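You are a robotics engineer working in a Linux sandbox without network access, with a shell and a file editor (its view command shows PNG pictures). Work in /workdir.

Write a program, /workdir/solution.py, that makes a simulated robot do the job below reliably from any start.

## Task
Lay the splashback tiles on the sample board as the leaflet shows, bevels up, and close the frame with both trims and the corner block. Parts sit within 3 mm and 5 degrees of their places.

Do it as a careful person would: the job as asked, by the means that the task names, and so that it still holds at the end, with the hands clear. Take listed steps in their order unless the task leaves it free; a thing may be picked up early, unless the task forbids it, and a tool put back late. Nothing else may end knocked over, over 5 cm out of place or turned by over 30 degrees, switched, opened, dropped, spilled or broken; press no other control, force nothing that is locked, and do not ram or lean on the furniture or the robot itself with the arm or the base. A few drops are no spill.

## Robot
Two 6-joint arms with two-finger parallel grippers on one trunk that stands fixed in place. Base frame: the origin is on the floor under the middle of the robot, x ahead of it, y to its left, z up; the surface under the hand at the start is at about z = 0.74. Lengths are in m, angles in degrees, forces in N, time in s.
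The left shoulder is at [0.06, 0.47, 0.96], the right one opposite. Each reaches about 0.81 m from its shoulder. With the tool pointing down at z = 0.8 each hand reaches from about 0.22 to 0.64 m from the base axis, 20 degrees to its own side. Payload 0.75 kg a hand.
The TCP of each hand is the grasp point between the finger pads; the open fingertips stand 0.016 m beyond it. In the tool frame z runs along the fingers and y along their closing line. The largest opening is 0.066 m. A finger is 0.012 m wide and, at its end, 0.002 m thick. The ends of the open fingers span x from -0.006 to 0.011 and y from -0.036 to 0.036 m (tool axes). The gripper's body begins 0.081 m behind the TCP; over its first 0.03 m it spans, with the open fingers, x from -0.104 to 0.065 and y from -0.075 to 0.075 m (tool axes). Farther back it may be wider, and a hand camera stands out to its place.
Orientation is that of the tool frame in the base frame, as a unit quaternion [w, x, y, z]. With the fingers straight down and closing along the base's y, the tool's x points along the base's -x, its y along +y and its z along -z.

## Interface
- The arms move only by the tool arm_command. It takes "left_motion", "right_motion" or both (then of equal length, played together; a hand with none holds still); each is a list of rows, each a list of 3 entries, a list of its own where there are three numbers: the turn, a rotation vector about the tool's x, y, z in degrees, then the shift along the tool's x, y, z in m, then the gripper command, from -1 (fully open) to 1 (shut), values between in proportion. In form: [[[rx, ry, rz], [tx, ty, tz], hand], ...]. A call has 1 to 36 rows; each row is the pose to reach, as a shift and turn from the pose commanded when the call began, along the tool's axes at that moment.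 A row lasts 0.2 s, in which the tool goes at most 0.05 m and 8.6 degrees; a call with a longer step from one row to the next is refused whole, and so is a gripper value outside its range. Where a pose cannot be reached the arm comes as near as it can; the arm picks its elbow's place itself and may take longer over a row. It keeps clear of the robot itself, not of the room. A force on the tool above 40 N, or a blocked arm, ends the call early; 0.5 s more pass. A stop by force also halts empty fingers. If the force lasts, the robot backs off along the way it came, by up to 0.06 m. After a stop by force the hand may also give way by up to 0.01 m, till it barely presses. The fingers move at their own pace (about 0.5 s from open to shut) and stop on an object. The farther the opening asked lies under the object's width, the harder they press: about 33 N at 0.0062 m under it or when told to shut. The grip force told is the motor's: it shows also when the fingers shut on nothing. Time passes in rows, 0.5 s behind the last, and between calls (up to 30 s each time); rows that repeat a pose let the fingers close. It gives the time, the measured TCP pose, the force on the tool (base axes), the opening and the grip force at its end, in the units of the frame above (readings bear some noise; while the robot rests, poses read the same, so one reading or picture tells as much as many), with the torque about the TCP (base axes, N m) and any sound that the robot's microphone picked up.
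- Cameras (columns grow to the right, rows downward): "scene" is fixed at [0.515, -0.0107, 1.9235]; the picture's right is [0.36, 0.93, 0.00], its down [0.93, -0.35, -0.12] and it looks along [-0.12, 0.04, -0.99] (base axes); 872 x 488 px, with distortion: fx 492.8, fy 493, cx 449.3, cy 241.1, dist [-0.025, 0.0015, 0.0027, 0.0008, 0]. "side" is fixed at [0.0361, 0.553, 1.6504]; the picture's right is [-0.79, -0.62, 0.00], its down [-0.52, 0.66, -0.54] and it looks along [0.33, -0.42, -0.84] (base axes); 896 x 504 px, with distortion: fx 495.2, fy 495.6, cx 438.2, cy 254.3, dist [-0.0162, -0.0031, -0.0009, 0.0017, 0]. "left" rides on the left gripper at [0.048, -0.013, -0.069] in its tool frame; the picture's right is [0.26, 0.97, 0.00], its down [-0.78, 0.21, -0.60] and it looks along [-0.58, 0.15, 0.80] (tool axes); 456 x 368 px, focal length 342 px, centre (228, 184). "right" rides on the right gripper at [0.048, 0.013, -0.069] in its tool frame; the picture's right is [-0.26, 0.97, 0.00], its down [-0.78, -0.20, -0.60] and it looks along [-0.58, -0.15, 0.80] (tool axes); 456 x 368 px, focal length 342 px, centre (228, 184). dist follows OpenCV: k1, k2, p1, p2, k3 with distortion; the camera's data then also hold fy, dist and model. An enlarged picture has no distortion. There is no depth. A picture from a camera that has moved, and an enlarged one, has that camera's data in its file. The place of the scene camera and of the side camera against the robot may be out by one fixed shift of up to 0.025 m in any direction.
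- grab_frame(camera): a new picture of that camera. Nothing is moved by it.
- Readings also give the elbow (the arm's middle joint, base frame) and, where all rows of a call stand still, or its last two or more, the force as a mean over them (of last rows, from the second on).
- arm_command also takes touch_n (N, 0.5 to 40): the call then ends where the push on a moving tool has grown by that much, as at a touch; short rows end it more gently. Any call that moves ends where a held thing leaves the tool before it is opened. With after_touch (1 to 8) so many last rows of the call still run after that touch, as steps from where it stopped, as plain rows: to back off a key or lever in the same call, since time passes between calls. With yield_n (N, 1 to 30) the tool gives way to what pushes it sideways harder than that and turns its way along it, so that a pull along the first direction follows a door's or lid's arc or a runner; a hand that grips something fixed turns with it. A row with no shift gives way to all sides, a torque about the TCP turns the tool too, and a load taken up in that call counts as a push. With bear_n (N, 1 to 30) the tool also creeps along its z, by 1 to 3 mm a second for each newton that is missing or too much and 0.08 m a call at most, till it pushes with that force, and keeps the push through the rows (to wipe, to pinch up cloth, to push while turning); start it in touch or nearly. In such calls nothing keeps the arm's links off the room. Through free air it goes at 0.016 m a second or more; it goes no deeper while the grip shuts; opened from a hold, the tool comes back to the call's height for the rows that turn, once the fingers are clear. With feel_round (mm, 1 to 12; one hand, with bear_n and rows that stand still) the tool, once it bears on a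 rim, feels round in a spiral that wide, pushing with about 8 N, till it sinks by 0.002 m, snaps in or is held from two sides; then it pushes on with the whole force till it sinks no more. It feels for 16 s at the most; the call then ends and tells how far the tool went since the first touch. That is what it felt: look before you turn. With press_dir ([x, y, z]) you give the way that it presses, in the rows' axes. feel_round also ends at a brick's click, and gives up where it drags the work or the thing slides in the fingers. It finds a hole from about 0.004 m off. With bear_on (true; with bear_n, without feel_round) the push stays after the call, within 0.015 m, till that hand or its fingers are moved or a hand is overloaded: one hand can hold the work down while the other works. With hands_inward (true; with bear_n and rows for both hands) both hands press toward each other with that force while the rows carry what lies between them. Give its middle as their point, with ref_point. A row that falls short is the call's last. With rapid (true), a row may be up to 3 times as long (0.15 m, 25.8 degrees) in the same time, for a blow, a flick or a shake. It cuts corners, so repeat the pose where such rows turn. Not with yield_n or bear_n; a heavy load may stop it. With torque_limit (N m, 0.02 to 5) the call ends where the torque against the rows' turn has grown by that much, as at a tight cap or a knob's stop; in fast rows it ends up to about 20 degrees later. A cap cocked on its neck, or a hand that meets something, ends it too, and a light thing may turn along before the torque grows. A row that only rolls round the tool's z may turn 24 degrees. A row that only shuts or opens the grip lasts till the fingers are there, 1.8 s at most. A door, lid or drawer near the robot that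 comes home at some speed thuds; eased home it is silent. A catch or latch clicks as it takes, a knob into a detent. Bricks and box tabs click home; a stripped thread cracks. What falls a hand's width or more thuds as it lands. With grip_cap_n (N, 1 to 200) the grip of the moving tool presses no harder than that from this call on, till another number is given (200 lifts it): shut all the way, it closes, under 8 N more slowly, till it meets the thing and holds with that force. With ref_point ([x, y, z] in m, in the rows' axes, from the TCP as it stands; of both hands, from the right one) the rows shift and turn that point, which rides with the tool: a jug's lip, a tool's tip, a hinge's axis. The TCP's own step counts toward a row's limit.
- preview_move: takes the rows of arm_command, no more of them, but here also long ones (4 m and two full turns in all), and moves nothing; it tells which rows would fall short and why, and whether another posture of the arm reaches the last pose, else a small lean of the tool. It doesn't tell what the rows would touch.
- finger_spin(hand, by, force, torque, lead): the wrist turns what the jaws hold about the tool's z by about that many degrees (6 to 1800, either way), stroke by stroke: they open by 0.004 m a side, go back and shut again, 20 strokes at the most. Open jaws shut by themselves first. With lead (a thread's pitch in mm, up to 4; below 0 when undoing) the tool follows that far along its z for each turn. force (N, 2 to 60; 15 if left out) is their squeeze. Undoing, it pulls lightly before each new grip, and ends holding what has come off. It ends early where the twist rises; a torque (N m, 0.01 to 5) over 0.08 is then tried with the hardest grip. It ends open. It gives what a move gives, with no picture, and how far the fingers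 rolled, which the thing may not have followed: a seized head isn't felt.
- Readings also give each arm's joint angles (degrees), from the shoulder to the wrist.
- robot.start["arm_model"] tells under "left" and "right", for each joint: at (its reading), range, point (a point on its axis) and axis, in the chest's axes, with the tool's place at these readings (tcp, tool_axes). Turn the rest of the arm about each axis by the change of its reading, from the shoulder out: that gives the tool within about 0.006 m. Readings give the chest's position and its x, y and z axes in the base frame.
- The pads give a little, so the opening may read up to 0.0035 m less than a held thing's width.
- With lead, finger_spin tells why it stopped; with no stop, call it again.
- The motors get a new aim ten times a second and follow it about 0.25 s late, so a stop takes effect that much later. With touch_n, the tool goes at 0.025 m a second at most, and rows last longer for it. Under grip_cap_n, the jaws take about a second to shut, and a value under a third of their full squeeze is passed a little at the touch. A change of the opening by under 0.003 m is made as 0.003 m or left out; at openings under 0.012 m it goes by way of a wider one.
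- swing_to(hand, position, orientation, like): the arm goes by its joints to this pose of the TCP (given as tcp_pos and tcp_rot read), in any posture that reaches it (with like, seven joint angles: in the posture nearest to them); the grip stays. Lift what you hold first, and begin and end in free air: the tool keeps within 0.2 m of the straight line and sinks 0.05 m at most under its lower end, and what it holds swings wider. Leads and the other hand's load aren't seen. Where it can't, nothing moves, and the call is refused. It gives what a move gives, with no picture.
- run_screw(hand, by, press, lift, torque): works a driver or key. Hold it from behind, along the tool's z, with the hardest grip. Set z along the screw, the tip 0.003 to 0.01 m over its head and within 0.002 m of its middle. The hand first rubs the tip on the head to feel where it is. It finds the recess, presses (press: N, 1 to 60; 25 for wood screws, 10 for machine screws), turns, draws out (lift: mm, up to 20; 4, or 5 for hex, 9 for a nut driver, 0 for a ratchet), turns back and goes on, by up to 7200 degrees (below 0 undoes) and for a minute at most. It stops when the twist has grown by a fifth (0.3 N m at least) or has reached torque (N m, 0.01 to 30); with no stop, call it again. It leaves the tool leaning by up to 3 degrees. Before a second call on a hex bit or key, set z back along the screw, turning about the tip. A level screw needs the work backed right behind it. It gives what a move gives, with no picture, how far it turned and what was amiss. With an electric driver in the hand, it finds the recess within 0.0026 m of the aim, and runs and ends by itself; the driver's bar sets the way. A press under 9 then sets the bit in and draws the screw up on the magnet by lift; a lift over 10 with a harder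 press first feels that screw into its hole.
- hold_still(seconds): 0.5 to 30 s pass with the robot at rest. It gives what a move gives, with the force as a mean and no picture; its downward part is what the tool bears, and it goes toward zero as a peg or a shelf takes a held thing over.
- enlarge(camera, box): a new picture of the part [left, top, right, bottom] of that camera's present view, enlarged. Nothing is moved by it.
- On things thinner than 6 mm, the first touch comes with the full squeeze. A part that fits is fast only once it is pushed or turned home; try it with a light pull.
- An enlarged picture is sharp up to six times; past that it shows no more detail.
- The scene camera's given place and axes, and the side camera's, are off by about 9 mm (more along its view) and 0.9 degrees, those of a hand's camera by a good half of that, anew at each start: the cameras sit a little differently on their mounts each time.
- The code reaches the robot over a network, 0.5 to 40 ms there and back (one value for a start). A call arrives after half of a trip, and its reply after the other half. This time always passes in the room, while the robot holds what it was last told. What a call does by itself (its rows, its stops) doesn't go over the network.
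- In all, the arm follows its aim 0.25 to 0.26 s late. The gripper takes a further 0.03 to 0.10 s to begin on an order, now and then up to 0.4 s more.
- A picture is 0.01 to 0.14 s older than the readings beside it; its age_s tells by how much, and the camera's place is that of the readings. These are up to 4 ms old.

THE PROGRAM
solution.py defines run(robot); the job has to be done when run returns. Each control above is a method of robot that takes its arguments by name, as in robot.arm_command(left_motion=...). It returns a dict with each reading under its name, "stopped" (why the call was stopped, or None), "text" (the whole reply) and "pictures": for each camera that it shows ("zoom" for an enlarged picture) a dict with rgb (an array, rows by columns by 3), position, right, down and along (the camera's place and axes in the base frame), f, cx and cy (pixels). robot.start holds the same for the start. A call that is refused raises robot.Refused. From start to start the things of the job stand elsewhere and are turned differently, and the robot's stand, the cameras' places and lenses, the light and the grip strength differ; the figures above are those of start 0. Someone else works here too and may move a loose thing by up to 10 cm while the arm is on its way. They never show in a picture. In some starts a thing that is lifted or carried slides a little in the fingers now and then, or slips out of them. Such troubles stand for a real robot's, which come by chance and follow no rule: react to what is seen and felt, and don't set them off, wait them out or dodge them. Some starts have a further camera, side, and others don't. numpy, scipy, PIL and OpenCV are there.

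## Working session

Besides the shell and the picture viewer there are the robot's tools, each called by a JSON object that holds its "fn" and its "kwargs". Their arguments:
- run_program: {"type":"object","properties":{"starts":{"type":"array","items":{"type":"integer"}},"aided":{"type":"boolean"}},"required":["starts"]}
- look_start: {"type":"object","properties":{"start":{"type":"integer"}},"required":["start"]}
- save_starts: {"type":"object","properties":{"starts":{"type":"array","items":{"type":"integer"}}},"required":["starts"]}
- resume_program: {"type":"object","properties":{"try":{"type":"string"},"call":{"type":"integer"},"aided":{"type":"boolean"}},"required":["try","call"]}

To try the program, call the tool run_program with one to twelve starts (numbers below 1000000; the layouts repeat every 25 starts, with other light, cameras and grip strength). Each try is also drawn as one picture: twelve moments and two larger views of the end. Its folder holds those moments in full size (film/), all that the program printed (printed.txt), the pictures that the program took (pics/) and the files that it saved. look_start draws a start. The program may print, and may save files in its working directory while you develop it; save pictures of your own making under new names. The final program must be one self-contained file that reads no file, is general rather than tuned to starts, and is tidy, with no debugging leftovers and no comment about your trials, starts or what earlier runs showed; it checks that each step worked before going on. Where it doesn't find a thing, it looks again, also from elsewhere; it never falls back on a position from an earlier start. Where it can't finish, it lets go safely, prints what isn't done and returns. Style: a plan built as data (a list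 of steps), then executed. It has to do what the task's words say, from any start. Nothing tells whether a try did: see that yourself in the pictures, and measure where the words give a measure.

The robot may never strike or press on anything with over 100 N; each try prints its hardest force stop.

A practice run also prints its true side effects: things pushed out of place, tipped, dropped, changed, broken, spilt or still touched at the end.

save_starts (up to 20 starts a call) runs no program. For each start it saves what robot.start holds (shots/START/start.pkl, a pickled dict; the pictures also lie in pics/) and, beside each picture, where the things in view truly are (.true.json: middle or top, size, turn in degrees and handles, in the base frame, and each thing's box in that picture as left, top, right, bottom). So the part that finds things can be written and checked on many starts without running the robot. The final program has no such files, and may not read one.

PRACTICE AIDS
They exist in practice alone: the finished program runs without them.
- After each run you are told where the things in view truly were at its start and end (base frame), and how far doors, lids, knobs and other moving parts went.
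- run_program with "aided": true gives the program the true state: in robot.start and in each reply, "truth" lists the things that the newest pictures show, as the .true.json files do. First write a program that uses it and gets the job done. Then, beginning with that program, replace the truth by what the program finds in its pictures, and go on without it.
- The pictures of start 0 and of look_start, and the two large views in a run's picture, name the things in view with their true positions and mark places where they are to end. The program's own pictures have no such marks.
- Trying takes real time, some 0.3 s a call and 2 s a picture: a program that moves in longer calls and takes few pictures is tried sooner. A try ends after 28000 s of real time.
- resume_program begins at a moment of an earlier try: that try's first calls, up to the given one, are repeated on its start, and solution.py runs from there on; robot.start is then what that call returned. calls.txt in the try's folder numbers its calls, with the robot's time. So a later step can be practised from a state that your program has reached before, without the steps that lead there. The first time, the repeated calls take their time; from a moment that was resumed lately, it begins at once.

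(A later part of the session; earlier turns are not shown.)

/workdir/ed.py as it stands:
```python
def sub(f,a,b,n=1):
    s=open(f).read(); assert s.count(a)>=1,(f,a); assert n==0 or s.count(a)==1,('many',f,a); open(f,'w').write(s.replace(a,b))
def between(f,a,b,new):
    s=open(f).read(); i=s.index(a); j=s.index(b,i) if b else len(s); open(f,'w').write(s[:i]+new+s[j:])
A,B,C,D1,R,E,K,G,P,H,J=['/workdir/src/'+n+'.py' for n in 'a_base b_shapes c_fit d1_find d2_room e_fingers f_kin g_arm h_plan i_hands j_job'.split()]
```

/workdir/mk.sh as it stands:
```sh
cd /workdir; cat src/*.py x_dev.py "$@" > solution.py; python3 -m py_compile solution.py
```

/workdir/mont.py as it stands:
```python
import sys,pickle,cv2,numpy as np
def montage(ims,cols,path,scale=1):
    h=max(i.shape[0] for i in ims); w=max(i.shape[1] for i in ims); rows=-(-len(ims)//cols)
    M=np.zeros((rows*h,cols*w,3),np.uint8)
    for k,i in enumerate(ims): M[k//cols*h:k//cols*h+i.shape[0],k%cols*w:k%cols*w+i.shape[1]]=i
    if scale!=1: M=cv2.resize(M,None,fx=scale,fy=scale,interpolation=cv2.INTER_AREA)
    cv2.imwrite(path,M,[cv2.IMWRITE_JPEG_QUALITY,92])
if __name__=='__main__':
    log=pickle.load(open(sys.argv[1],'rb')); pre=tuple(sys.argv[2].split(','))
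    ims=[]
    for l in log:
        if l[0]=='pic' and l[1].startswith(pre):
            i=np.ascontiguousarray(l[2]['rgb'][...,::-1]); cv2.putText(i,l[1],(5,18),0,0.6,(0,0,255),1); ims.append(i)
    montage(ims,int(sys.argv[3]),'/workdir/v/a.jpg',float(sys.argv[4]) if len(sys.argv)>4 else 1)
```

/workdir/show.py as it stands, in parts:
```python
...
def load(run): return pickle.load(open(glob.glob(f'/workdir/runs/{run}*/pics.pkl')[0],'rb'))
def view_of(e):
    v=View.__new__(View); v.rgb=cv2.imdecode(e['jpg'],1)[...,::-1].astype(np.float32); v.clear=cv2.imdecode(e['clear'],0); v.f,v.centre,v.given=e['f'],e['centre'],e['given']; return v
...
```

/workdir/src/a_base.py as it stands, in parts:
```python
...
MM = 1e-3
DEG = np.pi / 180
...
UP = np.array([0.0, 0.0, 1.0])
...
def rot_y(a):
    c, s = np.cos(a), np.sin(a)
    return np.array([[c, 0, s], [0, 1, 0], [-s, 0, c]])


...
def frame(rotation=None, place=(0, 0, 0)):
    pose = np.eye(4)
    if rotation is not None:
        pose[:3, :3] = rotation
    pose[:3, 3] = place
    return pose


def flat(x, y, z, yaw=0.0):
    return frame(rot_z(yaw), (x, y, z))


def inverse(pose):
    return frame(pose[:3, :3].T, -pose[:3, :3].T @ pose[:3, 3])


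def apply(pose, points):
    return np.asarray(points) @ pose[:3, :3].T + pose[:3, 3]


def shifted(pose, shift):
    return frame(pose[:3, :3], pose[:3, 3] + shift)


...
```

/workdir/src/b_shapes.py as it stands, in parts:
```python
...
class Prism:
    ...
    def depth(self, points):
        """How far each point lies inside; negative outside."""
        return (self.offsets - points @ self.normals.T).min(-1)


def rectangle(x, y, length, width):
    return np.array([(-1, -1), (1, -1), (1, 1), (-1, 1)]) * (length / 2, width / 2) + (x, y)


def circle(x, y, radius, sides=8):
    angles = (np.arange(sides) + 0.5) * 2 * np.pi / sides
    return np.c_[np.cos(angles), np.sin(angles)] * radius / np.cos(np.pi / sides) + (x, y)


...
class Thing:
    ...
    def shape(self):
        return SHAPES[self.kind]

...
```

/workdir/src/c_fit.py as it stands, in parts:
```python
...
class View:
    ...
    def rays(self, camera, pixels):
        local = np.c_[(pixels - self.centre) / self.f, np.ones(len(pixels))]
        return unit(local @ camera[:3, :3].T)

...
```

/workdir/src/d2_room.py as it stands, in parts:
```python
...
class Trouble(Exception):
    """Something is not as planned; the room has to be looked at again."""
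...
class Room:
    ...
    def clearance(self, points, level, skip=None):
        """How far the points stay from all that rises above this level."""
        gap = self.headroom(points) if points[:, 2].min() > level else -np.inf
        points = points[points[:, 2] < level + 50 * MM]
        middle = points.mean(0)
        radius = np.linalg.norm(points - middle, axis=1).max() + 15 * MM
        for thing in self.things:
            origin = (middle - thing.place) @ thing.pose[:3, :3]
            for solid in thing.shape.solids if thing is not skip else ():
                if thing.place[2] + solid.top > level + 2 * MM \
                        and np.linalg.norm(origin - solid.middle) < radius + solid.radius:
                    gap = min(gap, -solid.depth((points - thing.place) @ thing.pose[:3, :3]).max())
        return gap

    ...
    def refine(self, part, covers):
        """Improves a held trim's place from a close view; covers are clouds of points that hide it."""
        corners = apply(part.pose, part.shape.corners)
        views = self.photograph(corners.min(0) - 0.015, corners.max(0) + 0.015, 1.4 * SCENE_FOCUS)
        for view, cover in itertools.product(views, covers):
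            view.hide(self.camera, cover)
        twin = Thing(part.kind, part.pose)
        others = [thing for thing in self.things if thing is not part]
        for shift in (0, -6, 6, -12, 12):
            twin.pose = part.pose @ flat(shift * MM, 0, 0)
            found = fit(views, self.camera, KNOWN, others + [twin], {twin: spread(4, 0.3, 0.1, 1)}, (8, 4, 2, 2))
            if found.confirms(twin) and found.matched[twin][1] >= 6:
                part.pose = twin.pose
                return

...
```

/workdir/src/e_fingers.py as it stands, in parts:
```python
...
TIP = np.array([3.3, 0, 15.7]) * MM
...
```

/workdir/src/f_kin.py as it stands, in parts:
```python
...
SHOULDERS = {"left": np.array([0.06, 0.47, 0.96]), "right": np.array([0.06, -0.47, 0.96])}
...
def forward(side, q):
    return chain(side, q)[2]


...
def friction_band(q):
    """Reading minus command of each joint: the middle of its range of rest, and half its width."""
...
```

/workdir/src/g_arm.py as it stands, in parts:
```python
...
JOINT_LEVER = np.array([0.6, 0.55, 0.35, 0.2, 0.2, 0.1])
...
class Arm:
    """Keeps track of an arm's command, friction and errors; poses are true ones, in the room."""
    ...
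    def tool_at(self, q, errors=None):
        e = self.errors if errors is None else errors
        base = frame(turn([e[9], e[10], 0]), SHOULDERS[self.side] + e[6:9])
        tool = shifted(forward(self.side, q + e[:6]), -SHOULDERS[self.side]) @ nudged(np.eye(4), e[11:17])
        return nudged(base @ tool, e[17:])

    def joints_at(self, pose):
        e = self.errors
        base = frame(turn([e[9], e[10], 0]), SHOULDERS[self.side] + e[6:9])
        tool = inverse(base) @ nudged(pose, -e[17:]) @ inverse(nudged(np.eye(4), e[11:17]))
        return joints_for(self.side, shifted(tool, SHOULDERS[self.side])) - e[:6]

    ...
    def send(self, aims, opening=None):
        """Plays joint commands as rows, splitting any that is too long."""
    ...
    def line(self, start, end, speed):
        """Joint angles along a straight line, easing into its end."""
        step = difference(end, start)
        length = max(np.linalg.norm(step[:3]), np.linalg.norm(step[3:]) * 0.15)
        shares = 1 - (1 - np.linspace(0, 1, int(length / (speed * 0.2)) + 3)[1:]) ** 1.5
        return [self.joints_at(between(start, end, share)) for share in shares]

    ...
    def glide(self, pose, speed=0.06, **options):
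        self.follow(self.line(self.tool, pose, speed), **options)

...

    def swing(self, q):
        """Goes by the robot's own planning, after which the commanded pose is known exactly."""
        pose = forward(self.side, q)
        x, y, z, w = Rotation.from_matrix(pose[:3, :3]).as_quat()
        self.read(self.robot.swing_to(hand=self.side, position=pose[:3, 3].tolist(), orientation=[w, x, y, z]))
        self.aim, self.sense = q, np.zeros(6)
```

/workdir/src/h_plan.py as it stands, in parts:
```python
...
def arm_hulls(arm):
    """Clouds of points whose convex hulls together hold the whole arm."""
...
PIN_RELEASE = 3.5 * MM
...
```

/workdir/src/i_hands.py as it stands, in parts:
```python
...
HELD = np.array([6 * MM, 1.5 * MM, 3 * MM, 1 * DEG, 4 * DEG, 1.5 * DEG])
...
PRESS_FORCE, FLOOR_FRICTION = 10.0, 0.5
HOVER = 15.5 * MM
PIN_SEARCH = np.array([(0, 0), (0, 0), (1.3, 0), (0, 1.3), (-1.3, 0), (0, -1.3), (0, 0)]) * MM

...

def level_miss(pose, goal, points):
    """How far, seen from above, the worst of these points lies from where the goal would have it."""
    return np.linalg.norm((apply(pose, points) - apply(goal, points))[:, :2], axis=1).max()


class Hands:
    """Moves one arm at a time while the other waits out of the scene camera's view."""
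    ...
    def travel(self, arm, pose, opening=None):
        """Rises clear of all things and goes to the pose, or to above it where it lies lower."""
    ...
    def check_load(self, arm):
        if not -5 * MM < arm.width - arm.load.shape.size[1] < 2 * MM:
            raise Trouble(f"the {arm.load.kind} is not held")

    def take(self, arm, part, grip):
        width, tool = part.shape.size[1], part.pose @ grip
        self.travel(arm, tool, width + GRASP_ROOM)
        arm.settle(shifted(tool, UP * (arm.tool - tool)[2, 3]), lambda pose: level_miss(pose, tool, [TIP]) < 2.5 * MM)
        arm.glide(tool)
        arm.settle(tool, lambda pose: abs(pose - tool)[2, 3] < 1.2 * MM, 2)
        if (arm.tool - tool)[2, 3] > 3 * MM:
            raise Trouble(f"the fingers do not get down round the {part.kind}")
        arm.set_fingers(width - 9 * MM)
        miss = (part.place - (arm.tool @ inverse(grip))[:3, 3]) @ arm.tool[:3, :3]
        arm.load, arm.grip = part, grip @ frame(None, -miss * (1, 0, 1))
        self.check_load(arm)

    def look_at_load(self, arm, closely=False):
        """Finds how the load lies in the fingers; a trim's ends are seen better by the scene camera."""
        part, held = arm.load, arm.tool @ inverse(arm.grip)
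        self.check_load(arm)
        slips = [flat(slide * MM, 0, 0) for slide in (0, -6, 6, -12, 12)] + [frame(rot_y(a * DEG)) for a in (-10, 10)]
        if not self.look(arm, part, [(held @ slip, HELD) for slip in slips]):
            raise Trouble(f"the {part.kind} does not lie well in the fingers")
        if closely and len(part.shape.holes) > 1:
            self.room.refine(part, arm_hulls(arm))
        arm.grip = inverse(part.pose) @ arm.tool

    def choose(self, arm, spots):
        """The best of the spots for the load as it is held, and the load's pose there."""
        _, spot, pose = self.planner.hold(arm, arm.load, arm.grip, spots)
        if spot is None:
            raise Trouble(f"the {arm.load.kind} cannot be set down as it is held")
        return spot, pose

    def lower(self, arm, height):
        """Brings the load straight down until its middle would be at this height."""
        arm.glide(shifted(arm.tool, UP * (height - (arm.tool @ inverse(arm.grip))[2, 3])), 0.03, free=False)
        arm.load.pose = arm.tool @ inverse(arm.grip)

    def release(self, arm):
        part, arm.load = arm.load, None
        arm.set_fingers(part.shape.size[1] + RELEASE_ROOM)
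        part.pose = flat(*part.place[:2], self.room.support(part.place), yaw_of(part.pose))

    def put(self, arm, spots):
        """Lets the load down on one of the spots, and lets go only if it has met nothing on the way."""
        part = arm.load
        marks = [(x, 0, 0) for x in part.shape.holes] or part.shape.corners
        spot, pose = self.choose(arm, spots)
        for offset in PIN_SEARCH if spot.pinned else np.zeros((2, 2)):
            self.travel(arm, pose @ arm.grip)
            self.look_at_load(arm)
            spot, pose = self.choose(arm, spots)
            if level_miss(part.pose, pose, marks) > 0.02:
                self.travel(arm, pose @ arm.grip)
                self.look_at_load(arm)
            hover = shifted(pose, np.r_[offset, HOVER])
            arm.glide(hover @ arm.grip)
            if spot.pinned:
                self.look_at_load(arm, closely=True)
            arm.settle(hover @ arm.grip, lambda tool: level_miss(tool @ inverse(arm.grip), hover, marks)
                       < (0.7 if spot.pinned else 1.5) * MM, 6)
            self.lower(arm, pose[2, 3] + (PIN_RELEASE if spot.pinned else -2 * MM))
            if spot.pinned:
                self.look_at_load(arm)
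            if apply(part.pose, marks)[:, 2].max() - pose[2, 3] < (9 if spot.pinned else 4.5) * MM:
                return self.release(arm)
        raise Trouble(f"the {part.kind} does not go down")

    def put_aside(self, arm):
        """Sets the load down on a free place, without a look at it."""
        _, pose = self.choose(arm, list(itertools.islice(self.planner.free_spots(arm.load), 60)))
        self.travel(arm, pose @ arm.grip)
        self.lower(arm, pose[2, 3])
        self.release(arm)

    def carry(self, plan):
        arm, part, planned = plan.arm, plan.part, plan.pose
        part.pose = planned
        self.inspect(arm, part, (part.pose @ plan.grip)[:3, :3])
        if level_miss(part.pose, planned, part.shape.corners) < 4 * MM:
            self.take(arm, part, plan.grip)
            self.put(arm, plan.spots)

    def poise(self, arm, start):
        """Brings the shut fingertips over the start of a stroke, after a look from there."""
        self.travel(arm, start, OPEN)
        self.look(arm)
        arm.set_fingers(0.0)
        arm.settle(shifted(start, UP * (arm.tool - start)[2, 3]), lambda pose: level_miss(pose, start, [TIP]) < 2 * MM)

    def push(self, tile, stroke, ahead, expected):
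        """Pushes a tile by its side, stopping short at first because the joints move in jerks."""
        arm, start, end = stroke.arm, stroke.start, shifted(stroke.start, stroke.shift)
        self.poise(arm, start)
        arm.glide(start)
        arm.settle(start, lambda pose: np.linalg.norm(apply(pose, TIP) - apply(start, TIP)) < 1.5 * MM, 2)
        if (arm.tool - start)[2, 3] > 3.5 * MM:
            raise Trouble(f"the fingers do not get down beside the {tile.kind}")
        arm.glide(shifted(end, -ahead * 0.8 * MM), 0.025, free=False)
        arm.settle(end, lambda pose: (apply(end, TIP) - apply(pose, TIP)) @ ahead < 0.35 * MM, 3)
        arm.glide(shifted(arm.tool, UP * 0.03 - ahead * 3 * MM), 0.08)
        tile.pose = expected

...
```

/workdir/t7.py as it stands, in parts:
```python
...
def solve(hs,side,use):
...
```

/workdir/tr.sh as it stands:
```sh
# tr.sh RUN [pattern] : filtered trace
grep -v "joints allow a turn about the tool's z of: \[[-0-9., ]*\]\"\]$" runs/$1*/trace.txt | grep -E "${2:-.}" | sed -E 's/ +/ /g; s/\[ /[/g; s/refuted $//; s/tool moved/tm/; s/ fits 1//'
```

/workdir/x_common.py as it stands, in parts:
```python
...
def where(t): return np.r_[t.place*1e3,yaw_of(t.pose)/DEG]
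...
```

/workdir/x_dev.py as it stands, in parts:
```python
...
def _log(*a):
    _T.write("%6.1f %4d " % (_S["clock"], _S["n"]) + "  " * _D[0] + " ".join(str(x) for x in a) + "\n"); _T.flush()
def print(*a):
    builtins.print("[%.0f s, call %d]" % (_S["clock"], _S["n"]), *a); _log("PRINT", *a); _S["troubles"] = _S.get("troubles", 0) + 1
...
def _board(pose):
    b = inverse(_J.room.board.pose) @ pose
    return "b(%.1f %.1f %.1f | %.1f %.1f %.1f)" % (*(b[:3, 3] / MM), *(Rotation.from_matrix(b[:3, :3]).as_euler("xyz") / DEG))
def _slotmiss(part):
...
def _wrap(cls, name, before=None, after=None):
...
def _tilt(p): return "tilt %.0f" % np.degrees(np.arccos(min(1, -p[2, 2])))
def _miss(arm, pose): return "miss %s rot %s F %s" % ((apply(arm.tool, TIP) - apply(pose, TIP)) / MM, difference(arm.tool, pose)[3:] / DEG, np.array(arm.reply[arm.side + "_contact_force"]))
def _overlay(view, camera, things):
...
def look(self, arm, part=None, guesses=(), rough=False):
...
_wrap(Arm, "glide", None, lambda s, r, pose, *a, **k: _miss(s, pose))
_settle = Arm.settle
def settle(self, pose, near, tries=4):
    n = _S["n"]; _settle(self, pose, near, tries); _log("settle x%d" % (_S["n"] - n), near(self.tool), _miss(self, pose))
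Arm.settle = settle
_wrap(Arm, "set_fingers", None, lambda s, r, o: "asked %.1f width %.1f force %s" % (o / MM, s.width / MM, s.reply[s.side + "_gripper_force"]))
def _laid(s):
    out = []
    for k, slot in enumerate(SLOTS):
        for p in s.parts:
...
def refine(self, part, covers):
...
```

{"fn": "run_program", "kwargs": {"starts": [0]}}

```text
start 0: the program ran to its end; ended at 288 s after 386 calls; force stops 0; side effects: none; picture: runs/016_start0/film.png
truly, at the start (base frame, m): black tile middle [0.401, 0.487, 0.745], turned 167.0 degrees; black tile middle [0.432, 0.247, 0.745], turned 84.0 degrees; black tile middle [0.524, -0.291, 0.745], turned -160.0 degrees; grey half tile middle [0.411, -0.275, 0.745], turned -2.0 degrees; grey tile middle [0.325, 0.184, 0.745], turned -112.0 degrees; grey tile middle [0.535, 0.343, 0.745], turned -84.0 degrees; grey half tile middle [0.418, -0.362, 0.745], turned -116.0 degrees; black tile middle [0.649, 0.209, 0.745], turned 28.0 degrees; green tile middle [0.415, -0.502, 0.745], turned -83.0 degrees; black tile middle [0.635, 0.335, 0.745], turned 125.0 degrees; grey half tile middle [0.336, -0.31, 0.745], turned -144.0 degrees; grey tile middle [0.428, 0.36, 0.745], turned 3.0 degrees; grey tile middle [0.541, 0.201, 0.745], turned -99.0 degrees; grey half tile middle [0.677, -0.339, 0.745], turned -143.0 degrees; short oak trim middle [0.61, -0.38, 0.747], turned -90.0 degrees; long oak trim middle [0.308, -0.065, 0.747], turned -89.0 degrees
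truly, at the end (base frame, m): black tile middle [0.401, 0.487, 0.745], turned 167.0 degrees; black tile middle [0.432, 0.247, 0.745], turned 84.0 degrees; black tile middle [0.524, -0.291, 0.745], turned -160.0 degrees; grey half tile middle [0.411, -0.275, 0.745], turned -2.0 degrees; grey tile middle [0.325, 0.184, 0.745], turned -112.0 degrees; grey tile middle [0.535, 0.343, 0.745], turned -84.0 degrees; grey half tile middle [0.418, -0.362, 0.745], turned -116.0 degrees; black tile middle [0.649, 0.209, 0.745], turned 28.0 degrees; green tile middle [0.415, -0.502, 0.745], turned -83.0 degrees; black tile middle [0.635, 0.335, 0.745], turned 125.0 degrees; grey half tile middle [0.336, -0.31, 0.745], turned -144.0 degrees; grey tile middle [0.428, 0.36, 0.745], turned 3.0 degrees; grey tile middle [0.541, 0.201, 0.745], turned -99.0 degrees; grey half tile middle [0.677, -0.339, 0.745], turned -143.0 degrees; short oak trim middle [0.61, -0.38, 0.747], turned -90.0 degrees; long oak trim middle [0.308, -0.065, 0.747], turned -89.0 degrees
```

```bash
cd /workdir && cat > t24.py <<'E'
from devlib import *
L=pickle.load(open(glob.glob('runs/016*/log.pkl')[0],'rb'))
S=230; im=np.full((3*S+0,6*S,3),255,np.uint8)
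for r,(q0,rec) in enumerate(L):
    A=np.array([x[0] for x in rec]); Q=np.array([x[1] for x in rec])
    print(q0/DEG, friction_band(q0)[0]/DEG, friction_band(q0)[1]/DEG)
    for j in range(6):
        x=(Q[:,j]-q0[j])/DEG; y=(Q[:,j]-A[:,j])/DEG
        mid,half=(v[j]/DEG for v in friction_band(q0))
        sc=80 if j==1 else 130
        def P(x,y): return (int(j*S+S/2+(x-mid+0.5)*42),int(r*S+S/2-(y-mid)*sc))
        for yy in (mid-half,mid+half): cv2.line(im,(j*S,P(0,yy)[1]),(j*S+S,P(0,yy)[1]),(200,200,200),1)
        for k in range(len(x)-1):
            c=(255,0,0) if k<30 else (0,0,255) if k<80 else (0,150,0)
            cv2.line(im,P(x[k],y[k]),P(x[k+1],y[k+1]),c,1,cv2.LINE_AA); cv2.circle(im,P(x[k],y[k]),2,c,-1)
        cv2.rectangle(im,(j*S,r*S),(j*S+S,r*S+S),(0,0,0),1)
cv2.imwrite('v/a.png',im)
for j in (1,2):
  q0,rec=L[0]; print(np.round([(x[1][j]-q0[j])/DEG for x in rec],2))
E
python3 t24.py
```

```text
[ 47.24 -40.96  59.44   9.12  62.94 -46.31] [0.   1.27 0.4  0.   0.06 0.  ] [0.13 0.93 0.35 0.14 0.25 0.2 ]
[ 33.14 -45.23  67.1   -7.68  58.27  36.62] [0.   1.21 0.4  0.   0.07 0.  ] [0.13 0.89 0.35 0.14 0.25 0.2 ]
[ 45.   -64.42  98.05   0.    56.37  45.  ] [0.   0.88 0.34 0.   0.   0.  ] [0.13 0.64 0.35 0.14 0.25 0.2 ]
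[-0.38 -0.31 -0.31 -0.31 -0.3  -0.22 -0.23 -0.13 -0.01  0.07  0.35  0.59  0.66  0.73  0.91  0.97  1.    1.08  1.1   1.52  1.54  1.59  1.6   1.85  1.88  2.13  2.16  2.2
  2.3   2.3   2.38  2.42  2.44  2.43  2.42  2.39  2.42  2.42  2.42  2.4   2.39  2.39  2.35  2.32  2.36  2.27  2.25  2.24  2.19  1.92  1.85  1.71  1.69  1.66  1.57  1.53
  1.51  1.5   1.16  1.12  1.08  1.01  0.95  0.91  0.66  0.29  0.26  0.18  0.12  0.1  -0.04 -0.13 -0.24 -0.25 -0.34 -0.32 -0.61 -0.68 -0.68 -0.77 -0.89 -0.88 -0.89 -0.93
 -0.95 -0.97 -0.94 -0.96 -0.95 -1.   -0.96 -0.98 -0.98 -0.94 -0.89 -0.78 -0.74 -0.72 -0.73 -0.66 -0.55 -0.54 -0.39 -0.34 -0.29 -0.14  0.01  0.02  0.08  0.13  0.2   0.76
  0.8   0.82  0.84  0.92  1.07  1.36  1.43  1.43  1.45  1.47  1.55  1.68  1.93]
[-1.26 -0.97 -0.73 -0.5  -0.08  0.19  0.27  0.26  0.25  0.64  0.61  0.66  0.64  0.65  0.65  0.72  0.72  0.78  1.1   1.1   1.13  1.31  1.53  1.49  1.44  1.54  1.56  1.7
  1.89  1.96  2.08  2.13  2.09  2.11  2.13  2.12  2.13  2.09  1.97  1.48  1.35  1.34  1.38  1.32  1.27  1.34  1.34  1.24  1.03  0.94  0.83  0.54  0.53  0.5   0.51  0.45
  0.34 -0.49 -0.48 -0.43 -0.46 -0.7  -0.69 -0.67 -0.67 -0.71 -0.71 -0.87 -0.91 -0.96 -0.92 -1.   -1.06 -1.45 -1.68 -1.76 -1.75 -1.85 -1.9  -2.21 -2.36 -2.56 -2.57 -2.01
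 -2.   -1.99 -1.87 -1.81 -1.75 -1.67 -1.61 -1.46 -1.46 -1.49 -1.52 -1.49 -1.51 -1.49 -0.87 -0.84 -0.79 -0.66 -0.61 -0.27 -0.19 -0.15 -0.15  0.02  0.43  0.52  0.59  0.58
  0.56  0.71  0.73  0.76  0.76  0.82  0.75  1.12  1.23  1.69  1.73  1.71  1.75]
```

View /workdir/v/a.png

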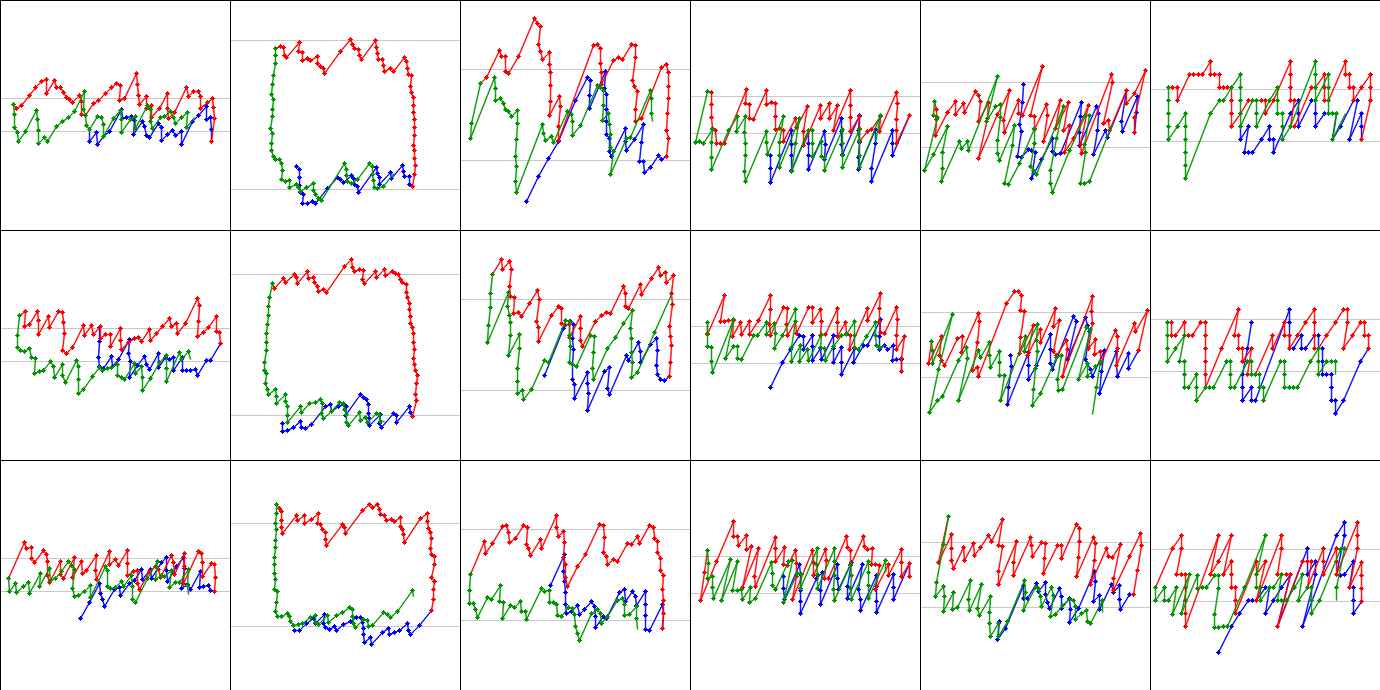

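```bash
cd /workdir
cat > t25.py <<'E'
from ed import *
between(G,'    def settle(self','    def swing(self','''    def nudge(self, steps):
        """Adds these joint steps to the present commands, one row for each."""
        aims = [self.aim]
        for step in steps:
            sense = np.where(np.abs(step) * JOINT_LEVER > 0.1 * MM, np.sign(step), self.sense)
            aims.append(aims[-1] + step + (sense - self.sense) * friction_band(self.q)[1] * 0.6)
            self.sense = sense
        self.send(aims[1:])

    def settle(self, miss, tolerance, tries):
        """Shrinks miss(tool pose) without the shoulder and the elbow, whose jerks are too long for that."""
        for _ in range(tries):
            left = miss(self.tool)
            if np.abs(left).max() < tolerance:
                break
            ease = np.array([0.6 * (np.abs(left).max() > 1.6 * MM), 0, 0, 1, 1, 1])
            rate = np.array([miss(self.tool_at(self.q + step)) - left for step in np.diag(ease) * 1e-4]).T / 1e-4
            self.nudge([-ease * np.linalg.solve(rate.T @ rate + 0.04 ** 2 * np.eye(6), rate.T @ left)])

    def dip(self, q, depth):
        """The joint step by which the shoulder alone lowers the tool by this depth."""
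        return np.eye(6)[1] * depth / np.linalg.norm((forward(self.side, q)[:3, 3] - SHOULDERS[self.side])[:2])

    def descend(self, pose):
        """Goes down to the pose; tells by how much the tool stays above it."""
        self.glide(pose)
        for _ in range(2):
            if (self.tool - pose)[2, 3] > 1.2 * MM:
                self.nudge([self.dip(self.q, (self.tool - pose)[2, 3] - 0.5 * MM)])
        return (self.tool - pose)[2, 3]

''')
sub(H,'''def level_miss(pose, goal, points):
    """How far, seen from above, the worst of these points lies from where the goal would have it."""
    return np.linalg.norm((apply(pose, points) - apply(goal, points))[:, :2], axis=1).max()
''','''def level_miss(pose, goal, points):
    """How far, seen from above, these points lie from where the goal would have them."""
    return (apply(pose, points) - apply(goal, points))[:, :2].ravel()
''')
between(H,'        arm.settle(shifted(tool, UP * (arm.tool - tool)','            raise Trouble(f"the fingers do not get down round','''        arm.settle(lambda pose: level_miss(pose, tool, [TIP]), 2.5 * MM, 2)
        if arm.descend(tool) > 3 * MM:
''')
between(H,'    def look_at_load(self','    def choose(self','''    def look_at_load(self, arm, closely=False):
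        """Finds how the load lies in the fingers; only the scene camera sees the ends of a trim."""
        part, held = arm.load, arm.tool @ inverse(arm.grip)
        trim = len(part.shape.holes) > 1
        self.check_load(arm)
        slips = [flat(slide * MM, 0, 0) for slide in ((0,) if trim else (0, -6, 6, -12, 12))]
        slips += [frame(rot_y(angle * DEG)) for angle in (-10, 10)]
        if not self.look(arm, part, [(held @ slip, HELD) for slip in slips]):
            raise Trouble(f"the {part.kind} does not lie well in the fingers")
        if trim:
            part.pose = part.pose @ flat((inverse(part.pose) @ arm.tool - arm.grip)[0] @ np.r_[TIP, 1], 0, 0)
            if closely:
                self.room.refine(part, arm_hulls(arm))
        arm.grip = inverse(part.pose) @ arm.tool

''')
between(H,'    def put(self','    def put_aside(self','''    def set_down(self, arm, pose):
        """Lowers the load on to a level place; tells whether it has met nothing on the way."""
        corners = arm.load.shape.corners
        arm.glide(shifted(pose, UP * HOVER) @ arm.grip)
        arm.settle(lambda tool: level_miss(tool @ inverse(arm.grip), pose, corners), 1.0 * MM, 5)
        self.lower(arm, pose[2, 3] - 2 * MM)
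        return apply(arm.load.pose, corners)[:, 2].max() - pose[2, 3] < 4.5 * MM

    def thread(self, arm, pose):
        """Lowers the load over its pins; tells whether they have entered.

        The shoulder alone brings it to them: its arc is known beforehand, however the joint jerks.
        """
        def arrival(tool):
            q = arm.joints_at(tool)
            return arm.tool_at(q + arm.dip(q, (tool @ inverse(arm.grip) - entry)[2, 3])) @ inverse(arm.grip)

        part, entry = arm.load, shifted(pose, UP * PIN_ENTRY)
        holes, q = [(x, 0, 0) for x in part.shape.holes], arm.joints_at(entry @ arm.grip)
        arm.glide(arm.tool_at(q - arm.dip(q, PIN_APPROACH)))
        self.look_at_load(arm, closely=True)
        arm.settle(lambda tool: level_miss(arrival(tool), entry, holes), 0.45 * MM, 8)
        arc = arm.dip(arm.q, (arm.tool @ inverse(arm.grip) - entry)[2, 3] + 2.5 * MM)
        rest = arm.joints_at(shifted(entry, -UP * (PIN_ENTRY - 2.5 * MM - PIN_RELEASE)) @ arm.grip) - q
        arm.nudge([arc / 4] * 4 + [rest / 3] * 3)
        self.look_at_load(arm)
        return apply(part.pose, holes)[:, 2].max() - pose[2, 3] < 9 * MM

    def put(self, arm, spots):
        """Brings the load to one of the spots, and lets go only once it is down."""
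        part = arm.load
        spot, pose = self.choose(arm, spots)
        for offset in PIN_SEARCH if spot.pinned else PIN_SEARCH[:2]:
            self.travel(arm, pose @ arm.grip)
            self.look_at_load(arm)
            spot, pose = self.choose(arm, spots)
            if np.abs(level_miss(part.pose, pose, part.shape.corners)).max() > 0.02:
                self.travel(arm, pose @ arm.grip)
                self.look_at_load(arm)
            if (self.thread if spot.pinned else self.set_down)(arm, pose @ flat(*offset, 0)):
                return self.release(arm)
        raise Trouble(f"the {part.kind} does not go down")

''')
sub(H,'if level_miss(part.pose, planned, part.shape.corners) < 4 * MM:','if np.abs(level_miss(part.pose, planned, part.shape.corners)).max() < 4 * MM:')
sub(H,'''        arm.settle(shifted(start, UP * (arm.tool - start)[2, 3]), lambda pose: level_miss(pose, start, [TIP]) < 2 * MM)
''','''        arm.settle(lambda pose: level_miss(pose, start, [TIP]), 2 * MM, 2)
''')
between(H,'''        arm.glide(start)
''','            raise Trouble(f"the fingers do not get down beside','''        if arm.descend(start) > 3.5 * MM:
''')
sub(H,'''        arm.settle(end, lambda pose: (apply(end, TIP) - apply(pose, TIP)) @ ahead < 0.35 * MM, 3)
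''','''        arm.settle(lambda pose: np.maximum(apply(end, [TIP]) @ ahead - apply(pose, TIP) @ ahead, 0), 0.35 * MM, 3)
''')
sub(H,'HOVER = 15.5 * MM\n','HOVER, PIN_ENTRY, PIN_APPROACH = 15.5 * MM, 12.8 * MM, 6.5 * MM\n')
sub(H,'PIN_SEARCH = np.array([(0, 0), (0, 0), (1.3, 0), (0, 1.3), (-1.3, 0), (0, -1.3), (0, 0)]) * MM','PIN_SEARCH = np.array([(0, 0), (0, 0), (1, 0), (-1, 0), (0, 1.2), (0, -1.2), (2, 0), (-2, 0)]) * MM')
sub(R,'found.matched[twin][1] >= 6','found.matched[twin][1] >= 4')
sub(R,'if points[:, 2].min() > level else -np.inf','if points[:, 2].min() > level - 1.5 * MM else -np.inf')
between('x_dev.py','_settle = Arm.settle','_wrap(Arm, "set_fingers"','''_settle = Arm.settle
def settle(self, miss, tol, tries):
    n = _S["n"]; m = miss(self.tool); _settle(self, miss, tol, tries); _log("settle x%d" % (_S["n"] - n), m[:4] / MM, "->", miss(self.tool)[:4] / MM)
Arm.settle = settle
_wrap(Arm, "descend", None, lambda s, r, pose: _miss(s, pose))
_wrap(Hands, "thread", None, lambda s, r, a, pose: r)
_wrap(Hands, "set_down", None, lambda s, r, a, pose: r)
''')
E
python3 t25.py
cat > x_exp.py <<'E'
# window of the insertion: many attempts with known offsets
PLAN = [PLAN[0], *PLAN[-4:-1]]
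_put = Hands.put
def put(self, arm, spots):
    part = arm.load
    if len(part.shape.holes) < 2: return _put(self, arm, spots)
    spot, pose = self.choose(arm, spots)
    for k, off in enumerate([(0,0),(.7,0),(-.7,0),(1.4,0),(-1.4,0),(2.1,0),(-2.1,0),(0,.8),(0,-.8),(0,1.6),(0,-1.6),(0,2.4),(0,-2.4),(0,0),(0,0)]):
        self.travel(arm, pose @ arm.grip); self.look_at_load(arm)
        ok = self.thread(arm, pose @ flat(off[0]*MM, off[1]*MM, 0))
        _log("EXP", part.kind, off, ok, _board(part.pose), _slotmiss(part), arm.reply[arm.side+"_contact_force"])
    return _put(self, arm, spots)
Hands.put = put
E
bash mk.sh x_exp.py
```

```text
(no output)
```

{"fn": "run_program", "kwargs": {"starts": [0]}}

```text
start 0: the program ran to its end; ended at 246 s after 176 calls; force stops 0; side effects: panel front is still touched; picture: runs/017_start0/film.png
truly, at the start (base frame, m): black tile middle [0.401, 0.487, 0.745], turned 167.0 degrees; black tile middle [0.432, 0.247, 0.745], turned 84.0 degrees; black tile middle [0.524, -0.291, 0.745], turned -160.0 degrees; grey half tile middle [0.411, -0.275, 0.745], turned -2.0 degrees; grey tile middle [0.325, 0.184, 0.745], turned -112.0 degrees; grey tile middle [0.535, 0.343, 0.745], turned -84.0 degrees; grey half tile middle [0.418, -0.362, 0.745], turned -116.0 degrees; black tile middle [0.649, 0.209, 0.745], turned 28.0 degrees; green tile middle [0.415, -0.502, 0.745], turned -83.0 degrees; black tile middle [0.635, 0.335, 0.745], turned 125.0 degrees; grey half tile middle [0.336, -0.31, 0.745], turned -144.0 degrees; grey tile middle [0.428, 0.36, 0.745], turned 3.0 degrees; grey tile middle [0.541, 0.201, 0.745], turned -99.0 degrees; grey half tile middle [0.677, -0.339, 0.745], turned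 -143.0 degrees; short oak trim middle [0.61, -0.38, 0.747], turned -90.0 degrees; long oak trim middle [0.308, -0.065, 0.747], turned -89.0 degrees
truly, at the end (base frame, m): black tile middle [0.401, 0.487, 0.745], turned 167.0 degrees; black tile middle [0.432, 0.247, 0.745], turned 84.0 degrees; black tile middle [0.524, -0.291, 0.745], turned -160.0 degrees; grey half tile middle [0.411, -0.275, 0.745], turned -2.0 degrees; grey tile middle [0.325, 0.184, 0.745], turned -112.0 degrees; grey tile middle [0.535, 0.343, 0.745], turned -84.0 degrees; grey half tile middle [0.418, -0.362, 0.745], turned -116.0 degrees; black tile middle [0.649, 0.209, 0.745], turned 28.0 degrees; green tile middle [0.415, -0.502, 0.745], turned -83.0 degrees; black tile middle [0.635, 0.335, 0.745], turned 125.0 degrees; grey half tile middle [0.336, -0.31, 0.745], turned -144.0 degrees; grey tile middle [0.428, 0.36, 0.745], turned 3.0 degrees; grey tile middle [0.541, 0.201, 0.745], turned -99.0 degrees; grey half tile middle [0.677, -0.339, 0.745], turned -143.0 degrees; short oak trim middle [0.61, -0.38, 0.747], turned -90.0 degrees; long oak trim middle [0.409, -0.049, 0.787], turned -90.0 degrees
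[91 s, call 50] Trouble: the corner block does not lie well in the fingers.
[119 s, call 74] Trouble: the corner block does not lie well in the fingers.
[151 s, call 98] Trouble: the corner block does not lie well in the fingers.
[220 s, call 152] Trouble: the long trim does not lie well in the fingers.
[246 s, call 176] Trouble: the long trim does not lie well in the fingers.
dev abort
cpu 29 s
```

```bash
cd /workdir && bash tr.sh 017 | awk '$2>=41' | grep -vE "LET_GO|!! trouble|TAKE|PUT|set_fingers|glide" | cut -c1-250 | head -70
```

```text
 71.3 41 look#18 True share 0.85 of 548 tm [-0.8 -0. 0.7] [0.1 -0. -0. ] 
 71.3 41 calibrate: errors [-0.4 -0.2 0.3 -1.6 -0.3 -0.8] [14.9 -2.3 -1.2]
 71.3 41 DO ('pin', ['the corner block on the corner pin'])
 71.3 41 CARRY right corner block [513.6 -466. 740. ] cost 0.6 tilt 0 off 0 spots 1
 82.8 45 look#19 True share 0.96 of 193 tm [-1.5 0.8 -0.7] [0. 0.3 0.1] corner block [11. 16.] [12. 16.] vs guess [0.2 -0.2 -0. 0. 0. 0.2] b(-100.1 -554.9 -0.0 | 0.0 -0.0 25.4) 
 84.2 46 settle x0 [-0.8 0.3] -> [-0.8 0.3]
 85.5 47 descend: miss [-1.3 0.5 -0.2] rot [0.1 -0.1 0.2] F [2.2 0.7 2. ]
 86.6 48 take: width 15.4 miss [-1.4 0.1 -0.4] rot [-0.1 -0.1 -0.2] F [0.5 0.2 5.4]
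 90.8 50 look#20 False fits 7 share 0.89 of 92 tm [0.3 -0.1 0. ] [0. -0.1 -0. ] corner block [1. 8.] [1. 11.] vs guess [103.1 -251. -39.5 0.1 -0.1 25.1] b(-100.1 -554.9 -0.0 | 0.0 -0.0 25.4) 
 90.8 50 PRINT Trouble: the corner block does not lie well in the fingers.
 105.8 67 survey: pics to #29; 17 parts, missing []; laid: 
 105.8 67 CARRY right corner block [345.7 -33.9 740. ] cost 0.1 tilt 0 off 0 spots 1
 111.7 69 look#30 True fits 8 share 0.91 of 170 tm [-0.2 -0.3 0.3] [-0. 0. -0.] corner block [12. 16.] [12. 16.] vs guess [1.6 1.5 -4. 0.8 0.8 1.4] b(-273.3 -123.8 -4.0 | 1.1 -0.3 60.1) 
 113.6 70 settle x0 [-0.4 -1.1] -> [-0.4 -1.1]
 114.9 71 descend: miss [-1.1 -2.4 -1.2] rot [-0.5 0.3 0.1] F [-1.8 -2.5 2.2]
 116.1 72 take: width 15.4 miss [-1.1 -2.5 -1.4] rot [-0.5 0.3 0.1] F [-1.7 -3.3 4.9]
 119.4 74 look#31 False fits 7 share 0.88 of 96 tm [0.1 0.1 -0.1] [0. -0. 0.] corner block [0. 7.] [2. 12.] vs guess [-64.1 179.8 -43. 1.1 0.3 59.9] b(-273.3 -123.8 -4.0 | 1.1 -0.3 60.1) 
 119.4 74 PRINT Trouble: the corner block does not lie well in the fingers.
 134.6 91 survey: pics to #40; 17 parts, missing []; laid: 
 134.6 91 CARRY right corner block [371.6 -32.6 740. ] cost 0.1 tilt 0 off 0 spots 1
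 142.6 93 look#41 True fits 8 share 0.93 of 231 tm [-0.6 -0.4 -0.3] [-0. 0. 0.1] corner block [12. 16.] [12. 16.] vs guess [1.2 0.9 -3.8 0.9 0.8 2. ] b(-247.9 -122.7 -3.8 | 1.2 -0.4 62.1) 
 144.5 94 settle x0 [-0.1 -0.6] -> [-0.1 -0.6]
 146.0 95 descend: miss [-1.5 -3.1 -2.5] rot [-0.4 0.3 -0. ] F [-1.6 -2.1 2.1]
 147.2 96 take: width 15.4 miss [-1.2 -2.9 -2.9] rot [-0.3 0.3 0. ] F [-1.6 -0.8 5.7]
 150.7 98 look#42 False fits 7 share 0.88 of 98 tm [0.2 0.2 0.1] [0. -0. -0.] corner block [0. 8.] [1. 11.] vs guess [-36.9 182.7 -44.2 1.2 0.4 62.3] b(-247.9 -122.7 -3.8 | 1.2 -0.4 62.1) 
 150.7 98 PRINT Trouble: the corner block does not lie well in the fingers.
 166.1 115 survey: pics to #51; 17 parts, missing []; laid: 
 166.1 115 CARRY right corner block [375.9 -33. 740. ] cost 0.1 tilt 0 off 0 spots 1
 171.8 117 look#52 True share 0.92 of 230 tm [0.2 -0.3 0.1] [0. 0. 0.] corner block [8. 16.] [12. 16.] vs guess [0.3 -0.3 -0. -0. 0. 0.1] b(-244.6 -124.3 -0.0 | 0.0 -0.0 61.0) 
 173.2 118 settle x0 [-0.7 1.1] -> [-0.7 1.1]
 174.5 119 descend: miss [-0.1 -0.2 0.1] rot [-0.3 0.2 0.2] F [-0.1 2. 1.9]
 175.7 120 take: width 15.4 miss [0.2 -0.7 -1.2] rot [-0.2 0.1 0. ] F [2.7 6.1 7.1]
 179.2 122 look#53 True fits 7 share 0.87 of 97 tm [0.4 0.4 -0.4] [-0. -0. 0.1] corner block [0. 11.] [2. 13.] vs guess [0.7 0.1 -0.6 0.1 1.1 -0.2] b(-207.2 -307.0 38.4 | 0.2 0.9 -0.2) slot[-0.2 -1.2 26.8] max 27.0 
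 180.7 124 look#54 True fits 7 share 0.82 of 95 tm [-0.2 -0. 0.1] [-0. -0. -0.] corner block [0. 10.] [2. 13.] vs guess [-0.1 -0.1 -0.6 0.1 0.7 -0.2] b(-207.2 -303.5 30.6 | 0.8 0.2 -0.3) slot[-0.2 2.3 19. ] max 19.1 
 186.3 131 settle x7 [-2.3 0.7] -> [-0.2 0.4]
 188.2 133 look#55 True fits 7 share 0.79 of 97 tm [-0.1 0.1 -0. ] [-0. 0. -0.] corner block [0. 11.] [2. 13.] vs guess [-0. 0.1 0.2 0.1 -0.4 -0.1] b(-206.5 -305.4 18.1 | 0.3 -0.8 0.2) slot[0.5 0.4 6.5] max 6.6 
 188.2 133 thread: True
 195.3 138 survey: pics to #56; 17 parts, missing []; laid: 14:-0.2,-0.3/0.3
 195.3 138 BEAR_ON right at [413.4 -214. 780.7] shift [0. 0. 0.] tilt 0
 202.7 140 look#57 True share 0.95 of 144 tm [-0.4 -0.1 0.3] [0. 0. -0.1] 
 204.9 142 settle x1 [2.5 0.1] -> [0.6 0.5]
 209.9 145 bear_on: height -0.1
 209.9 145 DO ('pin', ['the long trim on the near pins'])
 209.9 145 CARRY right long trim [323.4 -115.1 740. ] cost 0.1 tilt 0 off 0 spots 1
 212.8 147 look#58 True share 0.98 of 207 tm [0.6 -0.2 0.5] [0.1 -0. -0.1] long trim [126. 11.] [126. 11.] vs guess [0. 0.5 -0. -0. 0. -0.1] b(-296.0 -206.3 -0.0 | -0.0 -0.0 91.2) slot[-89. -57.4 -11.6] max 92.0 
 214.2 148 settle x0 [0.9 -0.8] -> [0.9 -0.8]
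 215.5 149 descend: miss [1.7 0.7 -0.1] rot [0.3 -0.1 0. ] F [-3. -5.7 1.5]
 216.7 150 take: width 15.0 miss [2.4 0.9 -0.1] rot [0.1 -0.4 0.1] F [-3.2 -4.6 0.6]
 220.1 152 look#59 False fits 3 share 0.49 of 78 tm [-0.2 0.1 -0.3] [-0. 0. 0.1] long trim [23. 0.] [52. 0.] vs guess [-89.4 -56.2 -37.3 0.1 -0.1 1. ] b(-296.0 -206.3 -0.0 | -0.0 -0.0 91.2) slot[-89. -57.4 -11.6] max 92.0 
 220.1 152 PRINT Trouble: the long trim does not lie well in the fingers.
 234.1 169 survey: pics to #68; 17 parts, missing []; laid: 14:-0.3,-0.3/0.6
 234.1 169 CARRY right long trim [375.8 -30.6 740. ] cost 0.1 tilt 0 off 0 spots 1
 239.7 171 look#69 True share 0.96 of 380 tm [-0.6 -0.4 0.1] [-0.1 0. -0.1] long trim [125. 11.] [125. 11.] vs guess [0.4 -0.4 -0. -0. 0. 0.1] b(-244.6 -122.0 -0.0 | -0.0 -0.0 91.2) slot[-37.6 26.9 -11.6] max 40.7 
 241.2 172 settle x0 [-0.3 0.7] -> [-0.3 0.7]
 242.5 173 descend: miss [0.4 -1.8 -1.2] rot [-0.2 0.1 0.3] F [-1.8 -2.6 2.4]
 243.6 174 take: width 15.0 miss [1.1 -2.3 -1.9] rot [-0.1 0.2 0.4] F [-0.2 -1.3 1.3]
 245.7 176 look#70 False fits 3 share 0.53 of 76 tm [0.1 0.1 -0. ] [0. -0. 0.] long trim [22. 0.] [47. 0.] vs guess [-37.8 26.9 -40. -0.1 0.2 1.2] b(-244.6 -122.0 -0.0 | -0.0 -0.0 91.2) slot[-37.6 26.9 -11.6] max 40.7 
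 245.7 176 PRINT Trouble: the long trim does not lie well in the fingers.
```

```bash
cd /workdir && python3 show.py 017 20 31 30 59 59r 41
```

```text
(no output)
```

View /workdir/v/a.jpg

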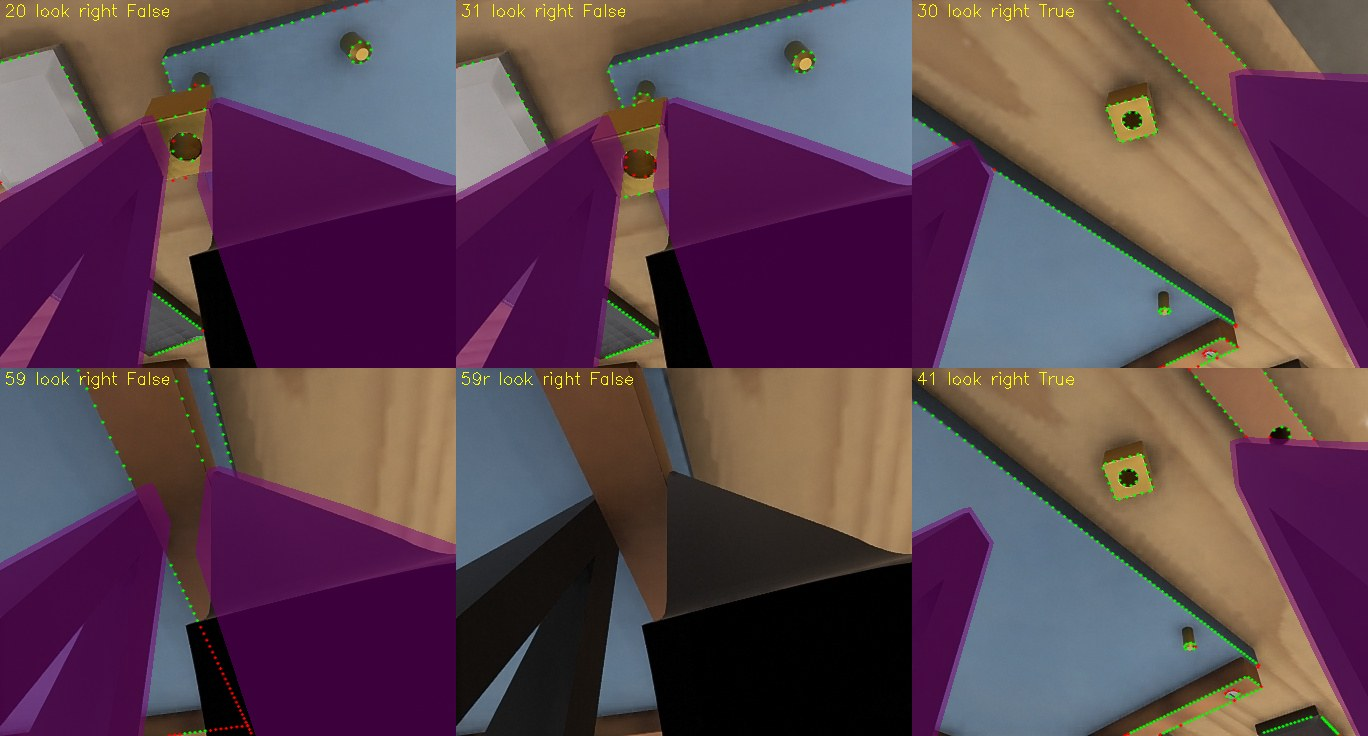

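```bash
cd /workdir && cat > t24.py <<'E'
from show import *
L=load('017'); e=L[59]; v=view_of(e); mount,width,side=e['extra']
print(width)
for px in ((186,256),(213,367),(209,250)):
    r=v.rays(mount,np.array([px],float))[0]
    for z in (-25,-30,-35,-40,-45,-50):
        p=mount[:3,3]+r*(z*MM-mount[2,3])/r[2]; print(px,z,(p-(0,width/2,0))/MM)
L2=load('015'); 
ims=[]
for k,x in enumerate(L2):
    if x['tag'].startswith('look') and 0.04<x['extra'][1]<0.055 and len(ims)<6 and (k%3==0): 
        vv=view_of(x); im=np.clip(vv.rgb[...,::-1]*1.8,0,255).astype(np.uint8); im[vv.clear==0]=im[vv.clear==0]//4*3+np.uint8([30,0,30]); ims.append(im); print(k,x['extra'][1:])
cv2.imwrite('v/a.jpg',np.vstack([np.hstack(ims[:3]),np.hstack(ims[3:6])]))
E
python3 t24.py
```

```text
0.015
(186, 256) -25 [  3.42  -3.37 -25.  ]
(186, 256) -30 [  8.72  -0.97 -30.  ]
(186, 256) -35 [ 14.02   1.44 -35.  ]
(186, 256) -40 [ 19.31   3.85 -40.  ]
(186, 256) -45 [ 24.61   6.26 -45.  ]
(186, 256) -50 [ 29.91   8.67 -50.  ]
(213, 367) -25 [-30.19  -9.3  -25.  ]
(213, 367) -30 [-19.87  -6.01 -30.  ]
(213, 367) -35 [ -9.54  -2.71 -35.  ]
(213, 367) -40 [  0.78   0.58 -40.  ]
(213, 367) -45 [ 11.1    3.88 -45.  ]
(213, 367) -50 [ 21.43   7.17 -50.  ]
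(209, 250) -25 [  3.79   0.25 -25.  ]
(209, 250) -30 [  9.03   2.12 -30.  ]
(209, 250) -35 [ 14.28   3.98 -35.  ]
(209, 250) -40 [ 19.52   5.85 -40.  ]
(209, 250) -45 [ 24.76   7.72 -45.  ]
(209, 250) -50 [ 30.01   9.58 -50.  ]
45 (0.0481, 'left')
99 (0.0479, 'right')
120 (0.0481, 'right')Traceback (most recent call last):
  File "/workdir/t24.py", line 13, in <module>
    cv2.imwrite('v/a.jpg',np.vstack([np.hstack(ims[:3]),np.hstack(ims[3:6])]))
                                                        ~~~~~~~~~^^^^^^^^^^
    return _nx.concatenate(arrs, 1, dtype=dtype, casting=casting)
           ~~~~~~~~~~~~~~~^^^^^^^^^^^^^^^^^^^^^^^^^^^^^^^^^^^^^^^
ValueError: need at least one array to concatenate
```

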